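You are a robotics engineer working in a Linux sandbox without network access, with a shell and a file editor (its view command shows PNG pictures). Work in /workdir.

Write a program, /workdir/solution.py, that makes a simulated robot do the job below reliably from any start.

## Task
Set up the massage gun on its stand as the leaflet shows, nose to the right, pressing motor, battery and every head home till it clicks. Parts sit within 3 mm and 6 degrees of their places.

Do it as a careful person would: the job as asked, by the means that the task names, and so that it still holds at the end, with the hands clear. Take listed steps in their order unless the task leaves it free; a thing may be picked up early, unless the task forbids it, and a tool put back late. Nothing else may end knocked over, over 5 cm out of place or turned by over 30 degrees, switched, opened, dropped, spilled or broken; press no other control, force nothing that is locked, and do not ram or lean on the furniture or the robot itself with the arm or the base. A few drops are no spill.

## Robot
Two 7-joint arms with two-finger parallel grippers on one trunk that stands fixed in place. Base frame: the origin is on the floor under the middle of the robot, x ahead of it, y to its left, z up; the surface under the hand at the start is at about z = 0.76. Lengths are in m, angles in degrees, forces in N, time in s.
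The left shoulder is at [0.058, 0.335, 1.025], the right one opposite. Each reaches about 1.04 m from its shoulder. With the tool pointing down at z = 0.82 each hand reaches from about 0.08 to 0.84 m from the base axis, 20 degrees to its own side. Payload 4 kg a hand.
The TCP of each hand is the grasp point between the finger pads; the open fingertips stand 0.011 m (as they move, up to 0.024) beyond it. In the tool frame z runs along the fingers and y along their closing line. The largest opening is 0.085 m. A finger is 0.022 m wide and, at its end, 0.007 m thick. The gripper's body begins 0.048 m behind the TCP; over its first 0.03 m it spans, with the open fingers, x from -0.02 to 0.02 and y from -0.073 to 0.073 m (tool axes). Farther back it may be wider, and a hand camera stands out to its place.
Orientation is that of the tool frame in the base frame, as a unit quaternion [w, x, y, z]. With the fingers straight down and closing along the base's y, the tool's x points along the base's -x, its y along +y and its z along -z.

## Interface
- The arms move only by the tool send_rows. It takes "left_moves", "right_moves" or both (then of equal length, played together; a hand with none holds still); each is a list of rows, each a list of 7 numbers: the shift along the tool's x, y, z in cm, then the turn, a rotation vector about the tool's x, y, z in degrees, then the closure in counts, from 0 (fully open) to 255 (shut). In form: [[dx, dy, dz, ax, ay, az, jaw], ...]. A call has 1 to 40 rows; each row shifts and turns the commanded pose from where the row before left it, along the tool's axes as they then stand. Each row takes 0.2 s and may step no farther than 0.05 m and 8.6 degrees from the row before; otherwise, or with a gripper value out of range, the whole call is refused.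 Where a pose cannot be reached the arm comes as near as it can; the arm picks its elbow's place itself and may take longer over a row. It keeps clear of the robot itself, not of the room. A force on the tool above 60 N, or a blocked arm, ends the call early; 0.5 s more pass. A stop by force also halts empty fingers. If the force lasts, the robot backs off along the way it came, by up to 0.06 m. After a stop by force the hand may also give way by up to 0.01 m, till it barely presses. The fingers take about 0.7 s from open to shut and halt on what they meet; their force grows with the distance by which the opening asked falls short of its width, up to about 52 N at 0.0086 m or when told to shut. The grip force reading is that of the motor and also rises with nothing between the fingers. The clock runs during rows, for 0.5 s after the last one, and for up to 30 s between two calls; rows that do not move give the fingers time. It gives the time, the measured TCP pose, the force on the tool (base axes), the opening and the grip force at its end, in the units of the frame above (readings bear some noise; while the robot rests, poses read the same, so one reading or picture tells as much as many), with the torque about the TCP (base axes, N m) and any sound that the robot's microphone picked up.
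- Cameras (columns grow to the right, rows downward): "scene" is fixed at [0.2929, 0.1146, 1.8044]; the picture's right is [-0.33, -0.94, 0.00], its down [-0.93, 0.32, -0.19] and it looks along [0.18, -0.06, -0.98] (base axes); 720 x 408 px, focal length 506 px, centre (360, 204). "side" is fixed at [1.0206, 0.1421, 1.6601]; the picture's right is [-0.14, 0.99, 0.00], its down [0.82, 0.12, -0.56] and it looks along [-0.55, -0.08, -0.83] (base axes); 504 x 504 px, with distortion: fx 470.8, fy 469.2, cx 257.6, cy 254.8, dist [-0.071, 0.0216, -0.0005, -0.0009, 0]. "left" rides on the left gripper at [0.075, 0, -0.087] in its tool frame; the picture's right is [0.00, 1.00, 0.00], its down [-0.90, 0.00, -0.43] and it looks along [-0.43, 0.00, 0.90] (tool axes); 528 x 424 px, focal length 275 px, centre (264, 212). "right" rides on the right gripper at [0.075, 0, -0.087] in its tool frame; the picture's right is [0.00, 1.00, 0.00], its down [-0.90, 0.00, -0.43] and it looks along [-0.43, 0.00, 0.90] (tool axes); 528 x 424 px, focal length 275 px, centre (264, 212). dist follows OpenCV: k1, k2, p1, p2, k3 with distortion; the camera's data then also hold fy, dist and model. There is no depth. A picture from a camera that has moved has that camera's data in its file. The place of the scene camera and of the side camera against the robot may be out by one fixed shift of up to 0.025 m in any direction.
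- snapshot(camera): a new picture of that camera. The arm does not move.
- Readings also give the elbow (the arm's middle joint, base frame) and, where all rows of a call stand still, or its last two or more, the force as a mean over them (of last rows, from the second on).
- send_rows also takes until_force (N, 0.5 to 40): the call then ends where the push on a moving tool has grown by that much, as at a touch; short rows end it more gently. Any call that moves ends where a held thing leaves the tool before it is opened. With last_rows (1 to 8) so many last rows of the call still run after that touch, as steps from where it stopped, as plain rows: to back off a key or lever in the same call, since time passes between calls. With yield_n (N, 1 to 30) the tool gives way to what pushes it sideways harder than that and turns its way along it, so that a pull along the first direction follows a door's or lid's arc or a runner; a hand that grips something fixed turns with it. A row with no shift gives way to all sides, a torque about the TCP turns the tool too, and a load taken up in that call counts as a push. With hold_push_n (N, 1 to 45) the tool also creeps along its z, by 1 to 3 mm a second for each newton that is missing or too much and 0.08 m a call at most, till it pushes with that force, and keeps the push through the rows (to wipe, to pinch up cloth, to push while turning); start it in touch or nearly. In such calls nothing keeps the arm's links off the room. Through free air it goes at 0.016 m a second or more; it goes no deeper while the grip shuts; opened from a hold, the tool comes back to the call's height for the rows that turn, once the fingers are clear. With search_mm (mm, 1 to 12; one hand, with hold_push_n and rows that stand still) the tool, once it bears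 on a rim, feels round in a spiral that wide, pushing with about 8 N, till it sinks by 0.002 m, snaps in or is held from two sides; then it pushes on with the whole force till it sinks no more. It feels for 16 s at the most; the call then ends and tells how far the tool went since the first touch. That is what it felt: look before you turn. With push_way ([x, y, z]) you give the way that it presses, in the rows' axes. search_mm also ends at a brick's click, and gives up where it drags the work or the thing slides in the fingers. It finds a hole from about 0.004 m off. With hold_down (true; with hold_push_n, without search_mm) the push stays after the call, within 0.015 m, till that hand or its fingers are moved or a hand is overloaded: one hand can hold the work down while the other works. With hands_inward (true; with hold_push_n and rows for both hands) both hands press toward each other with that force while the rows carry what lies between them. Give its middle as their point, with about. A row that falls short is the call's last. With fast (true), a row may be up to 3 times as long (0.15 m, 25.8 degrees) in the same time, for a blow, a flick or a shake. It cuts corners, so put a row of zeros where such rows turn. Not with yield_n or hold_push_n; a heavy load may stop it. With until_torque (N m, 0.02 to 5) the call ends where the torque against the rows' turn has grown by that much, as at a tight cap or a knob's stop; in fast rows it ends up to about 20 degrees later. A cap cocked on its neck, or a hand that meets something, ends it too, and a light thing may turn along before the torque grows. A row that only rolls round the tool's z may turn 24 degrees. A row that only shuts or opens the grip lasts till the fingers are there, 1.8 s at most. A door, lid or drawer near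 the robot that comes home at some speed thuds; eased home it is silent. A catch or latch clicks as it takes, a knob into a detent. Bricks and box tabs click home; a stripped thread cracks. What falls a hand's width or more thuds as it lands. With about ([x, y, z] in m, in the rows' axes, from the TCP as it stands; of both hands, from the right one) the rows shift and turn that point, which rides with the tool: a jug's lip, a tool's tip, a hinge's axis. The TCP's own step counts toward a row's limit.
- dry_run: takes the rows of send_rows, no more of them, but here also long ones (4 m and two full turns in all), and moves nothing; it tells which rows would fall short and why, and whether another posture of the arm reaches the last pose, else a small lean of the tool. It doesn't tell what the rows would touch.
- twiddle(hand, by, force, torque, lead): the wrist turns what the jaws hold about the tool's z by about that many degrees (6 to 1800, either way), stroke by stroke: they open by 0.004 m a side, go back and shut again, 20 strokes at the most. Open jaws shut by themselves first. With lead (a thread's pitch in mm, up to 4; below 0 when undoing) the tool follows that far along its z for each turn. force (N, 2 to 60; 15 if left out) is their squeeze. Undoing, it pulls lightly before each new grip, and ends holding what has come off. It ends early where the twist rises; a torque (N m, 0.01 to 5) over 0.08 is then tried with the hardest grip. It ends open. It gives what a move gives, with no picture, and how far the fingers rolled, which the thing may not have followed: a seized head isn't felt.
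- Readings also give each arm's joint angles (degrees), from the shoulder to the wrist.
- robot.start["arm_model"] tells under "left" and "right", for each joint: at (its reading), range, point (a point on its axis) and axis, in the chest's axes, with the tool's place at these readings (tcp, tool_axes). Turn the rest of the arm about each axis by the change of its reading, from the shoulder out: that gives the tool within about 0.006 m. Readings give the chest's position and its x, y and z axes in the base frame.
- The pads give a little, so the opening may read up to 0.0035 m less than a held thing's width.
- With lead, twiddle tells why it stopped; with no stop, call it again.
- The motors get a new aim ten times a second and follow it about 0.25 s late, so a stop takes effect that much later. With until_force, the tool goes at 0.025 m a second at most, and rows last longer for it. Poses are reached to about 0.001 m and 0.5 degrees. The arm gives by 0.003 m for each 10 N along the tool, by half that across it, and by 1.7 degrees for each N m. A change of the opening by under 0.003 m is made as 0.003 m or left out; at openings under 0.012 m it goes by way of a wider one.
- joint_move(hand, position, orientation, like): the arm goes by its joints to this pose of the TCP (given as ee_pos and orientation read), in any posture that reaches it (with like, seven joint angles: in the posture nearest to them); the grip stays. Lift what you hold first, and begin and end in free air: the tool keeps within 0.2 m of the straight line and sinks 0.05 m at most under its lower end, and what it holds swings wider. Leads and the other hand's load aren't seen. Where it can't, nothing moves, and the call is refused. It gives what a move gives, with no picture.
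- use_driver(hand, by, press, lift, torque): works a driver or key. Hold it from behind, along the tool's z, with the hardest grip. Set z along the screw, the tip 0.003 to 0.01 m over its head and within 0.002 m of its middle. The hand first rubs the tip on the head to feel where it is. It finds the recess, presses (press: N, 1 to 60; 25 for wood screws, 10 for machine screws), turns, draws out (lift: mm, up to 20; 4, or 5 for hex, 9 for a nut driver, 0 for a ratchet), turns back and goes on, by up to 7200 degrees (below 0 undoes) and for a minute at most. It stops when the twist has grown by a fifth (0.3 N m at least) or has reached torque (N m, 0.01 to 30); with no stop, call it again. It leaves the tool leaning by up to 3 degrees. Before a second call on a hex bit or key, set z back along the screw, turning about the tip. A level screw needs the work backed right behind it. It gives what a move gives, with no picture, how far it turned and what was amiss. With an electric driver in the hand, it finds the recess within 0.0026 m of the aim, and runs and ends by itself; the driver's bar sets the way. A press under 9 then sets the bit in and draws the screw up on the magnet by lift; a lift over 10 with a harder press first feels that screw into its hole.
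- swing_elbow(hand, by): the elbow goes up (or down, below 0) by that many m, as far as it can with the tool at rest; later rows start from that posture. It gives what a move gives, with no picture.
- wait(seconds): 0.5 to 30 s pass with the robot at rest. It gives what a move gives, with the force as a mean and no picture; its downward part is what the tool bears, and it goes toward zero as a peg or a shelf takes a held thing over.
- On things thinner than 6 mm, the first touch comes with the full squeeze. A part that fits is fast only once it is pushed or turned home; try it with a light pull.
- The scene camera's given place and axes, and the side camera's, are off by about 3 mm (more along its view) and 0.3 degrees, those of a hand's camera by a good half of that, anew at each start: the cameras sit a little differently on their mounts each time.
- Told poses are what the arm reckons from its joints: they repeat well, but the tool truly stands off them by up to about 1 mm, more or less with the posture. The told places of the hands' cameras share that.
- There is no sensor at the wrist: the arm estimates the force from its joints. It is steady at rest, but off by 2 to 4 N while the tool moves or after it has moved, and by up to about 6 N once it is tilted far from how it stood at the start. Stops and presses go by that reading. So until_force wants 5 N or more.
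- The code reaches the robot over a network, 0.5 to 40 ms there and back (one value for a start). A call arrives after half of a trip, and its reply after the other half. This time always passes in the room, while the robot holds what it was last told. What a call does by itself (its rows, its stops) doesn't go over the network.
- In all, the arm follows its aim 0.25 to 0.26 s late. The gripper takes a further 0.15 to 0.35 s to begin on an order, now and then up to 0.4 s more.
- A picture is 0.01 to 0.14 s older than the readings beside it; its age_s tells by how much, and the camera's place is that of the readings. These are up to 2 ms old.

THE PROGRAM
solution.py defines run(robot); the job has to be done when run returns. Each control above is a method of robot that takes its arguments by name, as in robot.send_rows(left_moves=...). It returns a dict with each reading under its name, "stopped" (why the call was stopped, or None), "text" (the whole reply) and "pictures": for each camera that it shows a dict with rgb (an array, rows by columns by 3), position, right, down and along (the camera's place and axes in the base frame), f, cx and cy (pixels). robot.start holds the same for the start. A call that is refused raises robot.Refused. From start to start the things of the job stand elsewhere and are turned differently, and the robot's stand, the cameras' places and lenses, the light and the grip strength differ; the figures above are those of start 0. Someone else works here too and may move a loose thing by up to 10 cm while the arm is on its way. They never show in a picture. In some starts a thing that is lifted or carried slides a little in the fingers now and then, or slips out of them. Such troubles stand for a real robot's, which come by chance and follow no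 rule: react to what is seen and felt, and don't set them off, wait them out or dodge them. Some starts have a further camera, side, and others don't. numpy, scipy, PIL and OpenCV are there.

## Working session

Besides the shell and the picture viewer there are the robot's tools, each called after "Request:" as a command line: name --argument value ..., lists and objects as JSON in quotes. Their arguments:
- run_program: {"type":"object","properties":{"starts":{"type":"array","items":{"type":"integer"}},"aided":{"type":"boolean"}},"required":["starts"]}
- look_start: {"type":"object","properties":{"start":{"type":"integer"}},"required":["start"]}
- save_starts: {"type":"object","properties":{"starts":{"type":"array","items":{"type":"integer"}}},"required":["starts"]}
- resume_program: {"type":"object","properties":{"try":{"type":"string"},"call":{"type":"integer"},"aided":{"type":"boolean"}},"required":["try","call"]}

Start 0 reads:
time_s: 0.0
left_ee_pos: [0.4596, 0.2904, 1.03]
left_orientation: [0.001, 0.0, 1.0, 0.001]
left_contact_force: [0.0, 0.0, 0.0]
left_moment: [0.0, 0.0, 0.0]
left_width: 0.0853
left_gripper_force: 0.0
left_joint angles: [-26.8, 19.0, -43.9, 92.3, 13.7, 74.1, 160.7]
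left_elbow: [0.1759, 0.396, 1.4239]
right_ee_pos: [0.5132, -0.1803, 1.0271]
right_orientation: [0.0, 0.001, 1.0, 0.0]
right_contact_force: [0.0, 0.0, 0.0]
right_moment: [0.0, 0.0, 0.0]
right_width: 0.0853
right_gripper_force: 0.2
right_joint angles: [-8.6, 30.7, -45.4, 78.1, 21.7, 80.0, 143.5]
right_elbow: [0.2669, -0.369, 1.389]
chest position: [-0.0001, -0.0001, 1.0249]
chest axes: [[1.0, -0.0002, 0.0], [0.0002, 1.0, 0.0], [0.0, 0.0, 1.0]]
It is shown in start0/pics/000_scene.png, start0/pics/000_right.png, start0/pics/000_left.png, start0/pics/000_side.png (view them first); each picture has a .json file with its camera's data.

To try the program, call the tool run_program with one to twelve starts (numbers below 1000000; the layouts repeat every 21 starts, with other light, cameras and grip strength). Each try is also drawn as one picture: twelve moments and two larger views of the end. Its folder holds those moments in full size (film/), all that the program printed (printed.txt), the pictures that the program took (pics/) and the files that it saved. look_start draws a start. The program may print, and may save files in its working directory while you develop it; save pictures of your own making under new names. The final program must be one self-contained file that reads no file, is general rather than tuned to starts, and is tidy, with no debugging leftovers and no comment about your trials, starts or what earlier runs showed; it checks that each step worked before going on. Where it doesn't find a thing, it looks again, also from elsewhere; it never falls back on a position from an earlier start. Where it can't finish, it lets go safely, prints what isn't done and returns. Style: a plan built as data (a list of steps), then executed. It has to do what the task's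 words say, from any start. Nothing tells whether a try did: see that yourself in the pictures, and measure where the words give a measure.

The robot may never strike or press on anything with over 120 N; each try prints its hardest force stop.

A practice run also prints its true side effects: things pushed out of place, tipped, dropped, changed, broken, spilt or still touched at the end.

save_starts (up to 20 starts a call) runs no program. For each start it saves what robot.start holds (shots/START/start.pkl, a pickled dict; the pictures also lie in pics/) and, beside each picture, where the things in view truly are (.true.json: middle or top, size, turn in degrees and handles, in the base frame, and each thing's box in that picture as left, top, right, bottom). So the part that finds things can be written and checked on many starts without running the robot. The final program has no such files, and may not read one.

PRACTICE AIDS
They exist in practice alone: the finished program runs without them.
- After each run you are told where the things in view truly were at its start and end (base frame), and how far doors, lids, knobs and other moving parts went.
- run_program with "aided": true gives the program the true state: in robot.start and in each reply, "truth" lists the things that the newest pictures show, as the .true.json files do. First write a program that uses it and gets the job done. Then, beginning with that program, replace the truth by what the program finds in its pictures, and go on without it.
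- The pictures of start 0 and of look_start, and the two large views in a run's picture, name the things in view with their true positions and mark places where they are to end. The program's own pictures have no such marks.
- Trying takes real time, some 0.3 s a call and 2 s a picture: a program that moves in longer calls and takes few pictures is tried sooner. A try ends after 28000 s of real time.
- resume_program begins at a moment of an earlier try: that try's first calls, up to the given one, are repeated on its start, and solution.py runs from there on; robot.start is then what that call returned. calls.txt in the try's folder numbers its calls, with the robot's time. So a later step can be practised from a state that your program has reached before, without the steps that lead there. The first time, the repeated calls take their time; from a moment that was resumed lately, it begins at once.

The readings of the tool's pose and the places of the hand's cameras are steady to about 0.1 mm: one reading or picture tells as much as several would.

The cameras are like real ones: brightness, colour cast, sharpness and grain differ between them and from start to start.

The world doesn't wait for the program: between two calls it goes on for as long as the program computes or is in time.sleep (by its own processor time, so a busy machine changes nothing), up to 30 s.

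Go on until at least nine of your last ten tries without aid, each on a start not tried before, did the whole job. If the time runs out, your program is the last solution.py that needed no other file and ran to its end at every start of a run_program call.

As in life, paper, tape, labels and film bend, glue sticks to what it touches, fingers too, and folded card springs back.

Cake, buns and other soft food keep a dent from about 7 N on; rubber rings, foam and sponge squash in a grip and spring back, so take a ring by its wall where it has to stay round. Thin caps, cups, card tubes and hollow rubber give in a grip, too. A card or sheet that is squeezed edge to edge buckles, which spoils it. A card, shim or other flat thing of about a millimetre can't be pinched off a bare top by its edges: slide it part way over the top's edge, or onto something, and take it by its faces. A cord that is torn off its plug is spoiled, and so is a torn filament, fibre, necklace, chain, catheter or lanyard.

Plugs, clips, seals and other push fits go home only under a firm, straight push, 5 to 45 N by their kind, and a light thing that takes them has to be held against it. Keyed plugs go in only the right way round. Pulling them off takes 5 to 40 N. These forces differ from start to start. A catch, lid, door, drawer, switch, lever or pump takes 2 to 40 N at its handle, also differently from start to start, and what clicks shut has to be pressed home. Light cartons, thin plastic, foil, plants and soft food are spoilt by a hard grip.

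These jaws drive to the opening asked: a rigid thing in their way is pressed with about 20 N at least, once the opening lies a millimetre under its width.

```bash
cd /workdir; ls -laR . | head -50; cat start0/pics/*.json; nproc; free -g; python3 -c "import cv2, scipy, numpy; print(cv2.__version__, scipy.__version__, numpy.__version__)"
```

```text
.:
total 16
drwxr-xr-x  4 agent agent 4096 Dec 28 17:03 .
drwxr-xr-x 22 root  root  4096 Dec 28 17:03 ..
drwxr-xr-x  2 agent agent 4096 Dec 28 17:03 pics
drwxr-xr-x  3 agent agent 4096 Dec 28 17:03 start0

./pics:
total 8
drwxr-xr-x 2 agent agent 4096 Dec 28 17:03 .
drwxr-xr-x 4 agent agent 4096 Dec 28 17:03 ..

./start0:
total 12
drwxr-xr-x 3 agent agent 4096 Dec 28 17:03 .
drwxr-xr-x 4 agent agent 4096 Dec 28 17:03 ..
drwxr-xr-x 2 agent agent 4096 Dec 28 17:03 pics

./start0/pics:
total 1616
drwxr-xr-x 2 agent agent   4096 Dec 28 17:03 .
drwxr-xr-x 3 agent agent   4096 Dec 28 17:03 ..
-rw-r--r-- 1 agent agent    192 Jan  1  1970 000_left.json
-rw-r--r-- 1 agent agent 310483 Jan  1  1970 000_left.png
-rw-r--r-- 1 agent agent    198 Jan  1  1970 000_right.json
-rw-r--r-- 1 agent agent 377652 Jan  1  1970 000_right.png
-rw-r--r-- 1 agent agent    198 Jan  1  1970 000_scene.json
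-rw-r--r-- 1 agent agent 521671 Jan  1  1970 000_scene.png
-rw-r--r-- 1 agent agent    276 Jan  1  1970 000_side.json
-rw-r--r-- 1 agent agent 409807 Jan  1  1970 000_side.png
{"position": [0.3845, 0.2905, 1.1173], "right": [0.0006, 1.0, 0.0012], "down": [0.902, -0.001, 0.4317], "along": [0.4317, 0.0008, -0.902], "f": 275.1, "cx": 264.0, "cy": 212.0, "age_s": 0.026}{"position": [0.4381, -0.1796, 1.1141], "right": [0.0024, 1.0, -0.0008], "down": [0.9025, -0.0018, 0.4306], "along": [0.4306, -0.0017, -0.9025], "f": 275.1, "cx": 264.0, "cy": 212.0, "age_s": 0.027}{"position": [0.2929, 0.1146, 1.8044], "right": [-0.3309, -0.9437, 0.0], "down": [-0.9257, 0.3246, -0.1942], "along": [0.1832, -0.0643, -0.981], "f": 506.5, "cx": 360.0, "cy": 204.0, "age_s": 0.043}{"position": [1.0206, 0.1421, 1.6601], "right": [-0.1403, 0.9901, 0.0], "down": [0.8232, 0.1166, -0.5557], "along": [-0.5502, -0.078, -0.8314], "f": 470.8, "cx": 257.6, "cy": 254.8, "fy": 469.2, "dist": [-0.071, 0.0216, -0.0005, -0.0009, 0], "model": "radial", "age_s": 0.044}2
               total        used        free      shared  buff/cache   available
Mem:               3           0           3           0           0           3
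Swap:              0           0           0
4.12.0 1.16.1 2.3.5
```

View /workdir/start0/pics/000_scene.png

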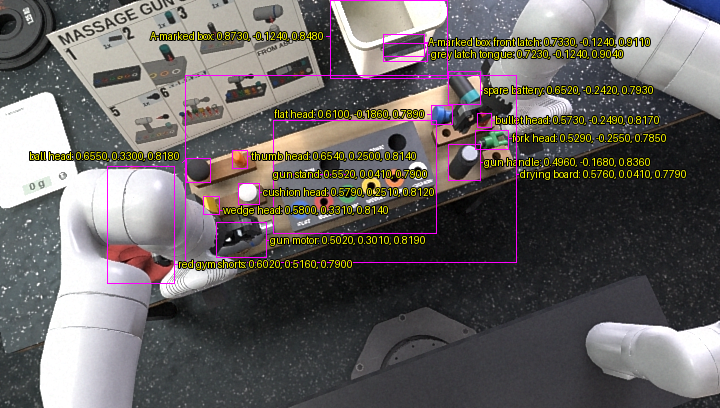

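View /workdir/start0/pics/000_right.png

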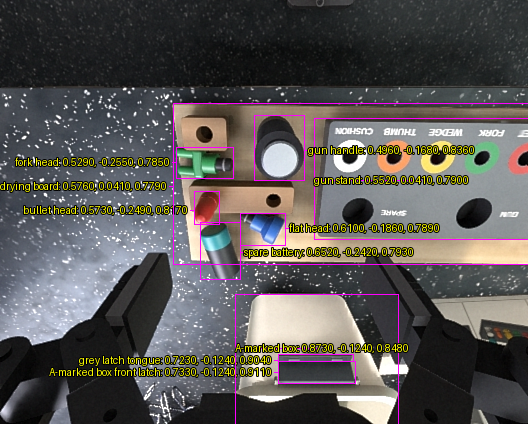

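View /workdir/start0/pics/000_left.png

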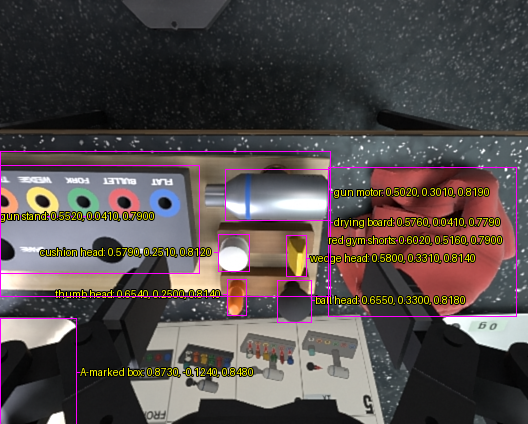

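View /workdir/start0/pics/000_side.png

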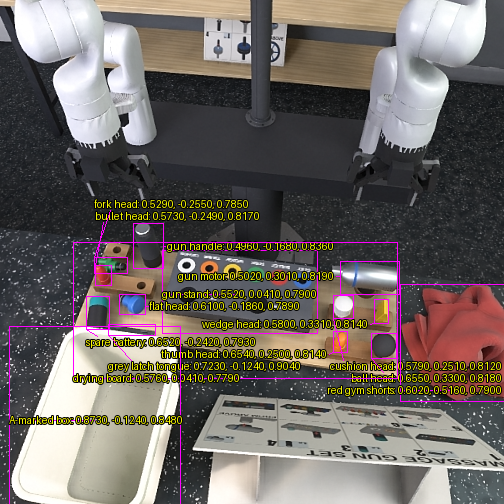

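Request:
save_starts --starts '[0,1,2,3,4,5,6,7,8,9,10,11,12,13,14,15,16,17,18,19]'

```text
shots/0: start.pkl, pics/000_scene.true.json, pics/000_right.true.json, pics/000_left.true.json, pics/000_side.true.json
shots/1: start.pkl, pics/000_scene.true.json, pics/000_right.true.json, pics/000_left.true.json, pics/000_side.true.json
shots/2: start.pkl, pics/000_scene.true.json, pics/000_right.true.json, pics/000_left.true.json, pics/000_side.true.json
shots/3: start.pkl, pics/000_scene.true.json, pics/000_right.true.json, pics/000_left.true.json, pics/000_side.true.json
shots/4: start.pkl, pics/000_scene.true.json, pics/000_right.true.json, pics/000_left.true.json, pics/000_side.true.json
shots/5: start.pkl, pics/000_scene.true.json, pics/000_right.true.json, pics/000_left.true.json, pics/000_side.true.json
shots/6: start.pkl, pics/000_scene.true.json, pics/000_right.true.json, pics/000_left.true.json, pics/000_side.true.json
shots/7: start.pkl, pics/000_scene.true.json, pics/000_right.true.json, pics/000_left.true.json, pics/000_side.true.json
shots/8: start.pkl, pics/000_scene.true.json, pics/000_right.true.json, pics/000_left.true.json, pics/000_side.true.json
shots/9: start.pkl, pics/000_scene.true.json, pics/000_right.true.json, pics/000_left.true.json, pics/000_side.true.json
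shots/10: start.pkl, pics/000_scene.true.json, pics/000_right.true.json, pics/000_left.true.json, pics/000_side.true.json
shots/11: start.pkl, pics/000_scene.true.json, pics/000_right.true.json, pics/000_left.true.json, pics/000_side.true.json
shots/12: start.pkl, pics/000_scene.true.json, pics/000_right.true.json, pics/000_left.true.json, pics/000_side.true.json
shots/13: start.pkl, pics/000_scene.true.json, pics/000_right.true.json, pics/000_left.true.json, pics/000_side.true.json
shots/14: start.pkl, pics/000_scene.true.json, pics/000_right.true.json, pics/000_left.true.json, pics/000_side.true.json
shots/15: start.pkl, pics/000_scene.true.json, pics/000_right.true.json, pics/000_left.true.json, pics/000_side.true.json
shots/16: start.pkl, pics/000_scene.true.json, pics/000_right.true.json, pics/000_left.true.json, pics/000_side.true.json
shots/17: start.pkl, pics/000_scene.true.json, pics/000_right.true.json, pics/000_left.true.json, pics/000_side.true.json
shots/18: start.pkl, pics/000_scene.true.json, pics/000_right.true.json, pics/000_left.true.json, pics/000_side.true.json
shots/19: start.pkl, pics/000_scene.true.json, pics/000_right.true.json, pics/000_left.true.json, pics/000_side.true.json
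```

Request:
save_starts --starts '[20,21,22,23,24,25,26,27,28,29,30,31,32,33,34,35,36,37,38,39]'

```text
shots/20: start.pkl, pics/000_scene.true.json, pics/000_right.true.json, pics/000_left.true.json, pics/000_side.true.json
shots/21: start.pkl, pics/000_scene.true.json, pics/000_right.true.json, pics/000_left.true.json, pics/000_side.true.json
shots/22: start.pkl, pics/000_scene.true.json, pics/000_right.true.json, pics/000_left.true.json, pics/000_side.true.json
shots/23: start.pkl, pics/000_scene.true.json, pics/000_right.true.json, pics/000_left.true.json, pics/000_side.true.json
shots/24: start.pkl, pics/000_scene.true.json, pics/000_right.true.json, pics/000_left.true.json, pics/000_side.true.json
shots/25: start.pkl, pics/000_scene.true.json, pics/000_right.true.json, pics/000_left.true.json, pics/000_side.true.json
shots/26: start.pkl, pics/000_scene.true.json, pics/000_right.true.json, pics/000_left.true.json, pics/000_side.true.json
shots/27: start.pkl, pics/000_scene.true.json, pics/000_right.true.json, pics/000_left.true.json, pics/000_side.true.json
shots/28: start.pkl, pics/000_scene.true.json, pics/000_right.true.json, pics/000_left.true.json, pics/000_side.true.json
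shots/29: start.pkl, pics/000_scene.true.json, pics/000_right.true.json, pics/000_left.true.json, pics/000_side.true.json
shots/30: start.pkl, pics/000_scene.true.json, pics/000_right.true.json, pics/000_left.true.json, pics/000_side.true.json
shots/31: start.pkl, pics/000_scene.true.json, pics/000_right.true.json, pics/000_left.true.json, pics/000_side.true.json
shots/32: start.pkl, pics/000_scene.true.json, pics/000_right.true.json, pics/000_left.true.json, pics/000_side.true.json
shots/33: start.pkl, pics/000_scene.true.json, pics/000_right.true.json, pics/000_left.true.json, pics/000_side.true.json
shots/34: start.pkl, pics/000_scene.true.json, pics/000_right.true.json, pics/000_left.true.json, pics/000_side.true.json
shots/35: start.pkl, pics/000_scene.true.json, pics/000_right.true.json, pics/000_left.true.json, pics/000_side.true.json
shots/36: start.pkl, pics/000_scene.true.json, pics/000_right.true.json, pics/000_left.true.json, pics/000_side.true.json
shots/37: start.pkl, pics/000_scene.true.json, pics/000_right.true.json, pics/000_left.true.json, pics/000_side.true.json
shots/38: start.pkl, pics/000_scene.true.json, pics/000_right.true.json, pics/000_left.true.json, pics/000_side.true.json
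shots/39: start.pkl, pics/000_scene.true.json, pics/000_right.true.json, pics/000_left.true.json, pics/000_side.true.json
```

```bash
cd /workdir; ls -R shots/0; cat shots/0/pics/000_scene.true.json; python3 -c "
import pickle
d=pickle.load(open('shots/0/start.pkl','rb'))
for k,v in d.items():
    if k=='pictures':
        for c,p in v.items(): print(c,{a:(b if a!='rgb' else b.shape) for a,b in p.items()})
    else: print(k,repr(v))
"
```

```text
shots/0:
pics
start.pkl

shots/0/pics:
000_left.json
000_left.png
000_left.true.json
000_right.json
000_right.png
000_right.true.json
000_scene.json
000_scene.png
000_scene.true.json
000_side.json
000_side.png
000_side.true.json
{"time_s": 0.0, "things": [{"name": "gun stand", "centre": [0.552, 0.041, 0.79], "size": [0.304, 0.144, 0.032], "yaw": -91.0, "tilt": 0, "foot_top_z": [0.774, 0.806], "box": [273, 120, 436, 233]}, {"name": "gun handle", "centre": [0.496, -0.168, 0.836], "size": [0.042, 0.042, 0.124], "yaw": -91.0, "tilt": 0, "foot_top_z": [0.774, 0.898], "box": [448, 144, 480, 180]}, {"name": "gun motor", "centre": [0.502, 0.301, 0.819], "size": [0.11, 0.052, 0.066], "yaw": -91.0, "tilt": 0, "foot_top_z": [0.786, 0.852], "box": [216, 222, 266, 257]}, {"name": "spare battery", "centre": [0.652, -0.242, 0.793], "size": [0.038, 0.038, 0.072], "yaw": 103.0, "tilt": 90, "foot_top_z": [0.771, 0.815], "box": [448, 71, 480, 104]}, {"name": "flat head", "centre": [0.61, -0.186, 0.789], "size": [0.038, 0.038, 0.056], "yaw": -60.0, "tilt": 75, "foot_top_z": [0.758, 0.819], "box": [431, 105, 452, 124]}, {"name": "bullet head", "centre": [0.573, -0.249, 0.817], "size": [0.024, 0.024, 0.074], "yaw": -1.0, "tilt": 0, "foot_top_z": [0.78, 0.854], "box": [477, 113, 491, 127]}, {"name": "fork head", "centre": [0.529, -0.255, 0.785], "size":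 [0.036, 0.024, 0.071], "yaw": -1.0, "tilt": 100, "foot_top_z": [0.767, 0.803], "box": [475, 130, 508, 149]}, {"name": "wedge head", "centre": [0.58, 0.331, 0.814], "size": [0.034, 0.024, 0.068], "yaw": -1.0, "tilt": 0, "foot_top_z": [0.78, 0.848], "box": [203, 196, 219, 214]}, {"name": "thumb head", "centre": [0.654, 0.25, 0.814], "size": [0.028, 0.024, 0.068], "yaw": -1.0, "tilt": 0, "foot_top_z": [0.78, 0.848], "box": [232, 150, 247, 168]}, {"name": "cushion head", "centre": [0.579, 0.251, 0.812], "size": [0.036, 0.036, 0.064], "yaw": -1.0, "tilt": 0, "foot_top_z": [0.78, 0.844], "box": [238, 183, 259, 204]}, {"name": "ball head", "centre": [0.655, 0.33, 0.818], "size": [0.046, 0.046, 0.076], "yaw": -1.0, "tilt": 0, "foot_top_z": [0.78, 0.856], "box": [186, 158, 210, 182]}, {"name": "grey latch tongue", "centre": [0.723, -0.124, 0.904], "moves": "turns", "axis": [0.0, -1.0, 0.0], "pivot": [0.729, -0.124, 0.902], "now": 0.0, "shut_open": [0.0, 20.0], "box": [383, 43, 427, 61]}, {"name": "A-marked box front latch", "centre": [0.733, -0.124, 0.911], "handles": [[0.734, -0.124, 0.901]], "moves": "turns", "axis": [0.0, -1.0, 0.0], "pivot": [0.735, -0.124, 0.922], "now": 165.0, "shut_open": [0.0, 165.0], "box": [383, 34, 424, 56]}, {"name": "drying board", "centre": [0.576, 0.041, 0.779], "size": [0.66, 0.22, 0.038], "yaw": -91.0, "tilt": 0, "foot_top_z": [0.76, 0.798], "box": [185, 75, 516, 262]}, {"name": "red gym shorts", "centre": [0.602, 0.516, 0.79], "corners": [[0.718, 0.455, 0.788], [0.684, 0.604, 0.771], [0.485, 0.571, 0.784], [0.484, 0.431, 0.772]], "top_z": 0.863, "own_corners": [[0.558, 0.403, 0.785], [0.531, 0.518, 0.761], [0.678, 0.552, 0.762], [0.578, 0.382, 0.767]], "lies_open": 0.19, "neck": [0.725, 0.481, 0.776], "box": [107, 166, 174, 283]}, {"name": "A-marked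 box", "centre": [0.873, -0.124, 0.848], "size": [0.283, 0.196, 0.177], "yaw": 0.0, "tilt": 0, "foot_top_z": [0.76, 0.937], "box": [330, 0, 447, 78]}]}stopped None
text 'time_s: 0.0\nleft_ee_pos: [0.4596, 0.2904, 1.03]\nleft_orientation: [0.001, 0.0, 1.0, 0.001]\nleft_contact_force: [0.0, 0.0, 0.0]\nleft_moment: [0.0, 0.0, 0.0]\nleft_width: 0.0853\nleft_gripper_force: 0.0\nleft_joint angles: [-26.8, 19.0, -43.9, 92.3, 13.7, 74.1, 160.7]\nleft_elbow: [0.1759, 0.396, 1.4239]\nright_ee_pos: [0.5132, -0.1803, 1.0271]\nright_orientation: [0.0, 0.001, 1.0, 0.0]\nright_contact_force: [0.0, 0.0, 0.0]\nright_moment: [0.0, 0.0, 0.0]\nright_width: 0.0853\nright_gripper_force: 0.2\nright_joint angles: [-8.6, 30.7, -45.4, 78.1, 21.7, 80.0, 143.5]\nright_elbow: [0.2669, -0.369, 1.389]\nchest position: [-0.0001, -0.0001, 1.0249]\nchest axes: [[1.0, -0.0002, 0.0], [0.0002, 1.0, 0.0], [0.0, 0.0, 1.0]]'
time_s 0.0
left_ee_pos [0.4596, 0.2904, 1.03]
left_orientation [0.001, 0.0, 1.0, 0.001]
left_contact_force [0.0, 0.0, 0.0]
left_moment [0.0, 0.0, 0.0]
left_width 0.0853
left_gripper_force 0.0
left_joint angles [-26.8, 19.0, -43.9, 92.3, 13.7, 74.1, 160.7]
left_elbow [0.1759, 0.396, 1.4239]
right_ee_pos [0.5132, -0.1803, 1.0271]
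right_orientation [0.0, 0.001, 1.0, 0.0]
right_contact_force [0.0, 0.0, 0.0]
right_moment [0.0, 0.0, 0.0]
right_width 0.0853
right_gripper_force 0.2
right_joint angles [-8.6, 30.7, -45.4, 78.1, 21.7, 80.0, 143.5]
right_elbow [0.2669, -0.369, 1.389]
chest position [-0.0001, -0.0001, 1.0249]
chest axes [[1.0, -0.0002, 0.0], [0.0002, 1.0, 0.0], [0.0, 0.0, 1.0]]
scene {'position': array([0.2929, 0.1146, 1.8044]), 'right': array([-0.3309, -0.9437,  0.    ]), 'down': array([-0.9257,  0.3246, -0.1942]), 'along': array([ 0.1832, -0.0643, -0.981 ]), 'f': 506.5, 'cx': 360.0, 'cy': 204.0, 'age_s': 0.043, 'rgb': (408, 720, 3)}
right {'position': array([ 0.4381, -0.1796,  1.1141]), 'right': array([ 2.4e-03,  1.0e+00, -8.0e-04]), 'down': array([ 0.9025, -0.0018,  0.4306]), 'along': array([ 0.4306, -0.0017, -0.9025]), 'f': 275.1, 'cx': 264.0, 'cy': 212.0, 'age_s': 0.027, 'rgb': (424, 528, 3)}
left {'position': array([0.3845, 0.2905, 1.1173]), 'right': array([6.0e-04, 1.0e+00, 1.2e-03]), 'down': array([ 0.902 , -0.001 ,  0.4317]), 'along': array([ 4.317e-01,  8.000e-04, -9.020e-01]), 'f': 275.1, 'cx': 264.0, 'cy': 212.0, 'age_s': 0.026, 'rgb': (424, 528, 3)}
side {'position': array([1.0206, 0.1421, 1.6601]), 'right': array([-0.1403,  0.9901,  0.    ]), 'down': array([ 0.8232,  0.1166, -0.5557]), 'along': array([-0.5502, -0.078 , -0.8314]), 'f': 470.8, 'cx': 257.6, 'cy': 254.8, 'fy': 469.2, 'dist': array([-0.071 ,  0.0216, -0.0005, -0.0009,  0.    ]), 'model': 'radial', 'age_s': 0.044, 'rgb': (504, 504, 3)}
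arm_model {'left': {'at': [-26.81, 19.05, -43.94, 92.34, 13.72, 74.12, 160.66], 'range': [[-175.0, 175.0], [-126.0, 126.0], [-175.0, 175.0], [2.0, 145.0], [-175.0, 175.0], [-117.0, 117.0], [-175.0, 175.0]], 'point': [[0.06, 0.33, -0.1284], [0.0576, 0.3348, 0.0], [0.116, 0.3715, 0.1989], [0.1756, 0.3964, 0.3992], [0.3632, 0.3241, 0.3436], [0.4593, 0.2903, 0.3147], [0.4594, 0.2904, 0.1472]], 'axis': [[0.0, 0.0, -1.0], [-0.451, 0.8925, 0.0], [0.2913, 0.1472, 0.9452], [0.2607, 0.9385, -0.2265], [0.9078, -0.3181, -0.2733], [0.3312, 0.9436, 0.0018], [0.0009, 0.0016, -1.0]], 'slides': [False, False, False, False, False, False, False], 'tcp': [0.4595, 0.2906, 0.0052], 'tool_axes': [[-1.0, 0.0, -0.0009], [0.0, 1.0, 0.0016], [0.0009, 0.0016, -1.0]]}, 'right': {'at': [-8.64, 30.72, -45.39, 78.11, 21.66, 80.0, 143.5], 'range': [[-175.0, 175.0], [-126.0, 126.0], [-175.0, 175.0], [2.0, 145.0], [-175.0, 175.0], [-117.0, 117.0], [-175.0, 175.0]], 'point': [[0.06, -0.33, -0.1284], [0.0592, -0.3353, 0.0], [0.1645, -0.3578, 0.1809], [0.2675, -0.3689, 0.364], [0.4296, -0.2421, 0.3301], [0.5135, -0.1801, 0.3117], [0.5133, -0.18, 0.1442]], 'axis': [[0.0, 0.0, 1.0], [0.1502, 0.9887, 0.0], [-0.505, 0.0767, -0.8597], [-0.4996, 0.7863, 0.3636], [-0.7928, -0.5842, 0.174], [-0.5932, 0.8051, 0.0001], [0.0004, 0.0001, 1.0]], 'slides': [False, False, False, False, False, False, False], 'tcp': [0.5132, -0.18, 0.0022], 'tool_axes': [[-1.0, 0.0019, 0.0004], [0.0019, 1.0, -0.0001], [-0.0004, -0.0001, -1.0]]}}
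```

```bash
cd /workdir; mkdir -p v; python3 -c "
import pickle,cv2,numpy as np
ims=[]
for s in range(12):
    d=pickle.load(open(f'shots/{s}/start.pkl','rb'))
    im=d['pictures']['scene']['rgb'][:,:,::-1]
    im=cv2.resize(im,(720,408)).copy()
    cv2.putText(im,str(s),(5,25),0,0.8,(0,255,255),2)
    ims.append(im)
    print(s,{k:v['rgb'].shape for k,v in d['pictures'].items()})
cv2.imwrite('v/a.png',np.vstack([np.hstack(ims[i:i+2]) for i in range(0,6,2)]))
cv2.imwrite('v/b.png',np.vstack([np.hstack(ims[i:i+2]) for i in range(6,12,2)]))
d=pickle.load(open(f'shots/0/start.pkl','rb'))
im=d['pictures']['scene']['rgb'][:,:,::-1]
cv2.imwrite('v/c.png',cv2.resize(im[0:170,30:350],None,fx=4,fy=4,interpolation=cv2.INTER_CUBIC))
"
```

```text
0 {'scene': (408, 720, 3), 'right': (424, 528, 3), 'left': (424, 528, 3), 'side': (504, 504, 3)}
1 {'scene': (408, 720, 3), 'right': (424, 528, 3), 'left': (424, 528, 3), 'side': (504, 504, 3)}
2 {'scene': (408, 720, 3), 'right': (424, 528, 3), 'left': (424, 528, 3), 'side': (504, 504, 3)}
3 {'scene': (408, 720, 3), 'right': (424, 528, 3), 'left': (424, 528, 3), 'side': (504, 504, 3)}
4 {'scene': (408, 720, 3), 'right': (424, 528, 3), 'left': (424, 528, 3), 'side': (504, 504, 3)}
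5 {'scene': (408, 720, 3), 'right': (424, 528, 3), 'left': (424, 528, 3), 'side': (504, 504, 3)}
6 {'scene': (408, 720, 3), 'right': (424, 528, 3), 'left': (424, 528, 3), 'side': (504, 504, 3)}
7 {'scene': (408, 720, 3), 'right': (424, 528, 3), 'left': (424, 528, 3), 'side': (504, 504, 3)}
8 {'scene': (408, 720, 3), 'right': (424, 528, 3), 'left': (424, 528, 3), 'side': (504, 504, 3)}
9 {'scene': (408, 720, 3), 'right': (424, 528, 3), 'left': (424, 528, 3), 'side': (504, 504, 3)}
10 {'scene': (408, 720, 3), 'right': (424, 528, 3), 'left': (424, 528, 3), 'side': (504, 504, 3)}
11 {'scene': (408, 720, 3), 'right': (424, 528, 3), 'left': (424, 528, 3), 'side': (504, 504, 3)}
```

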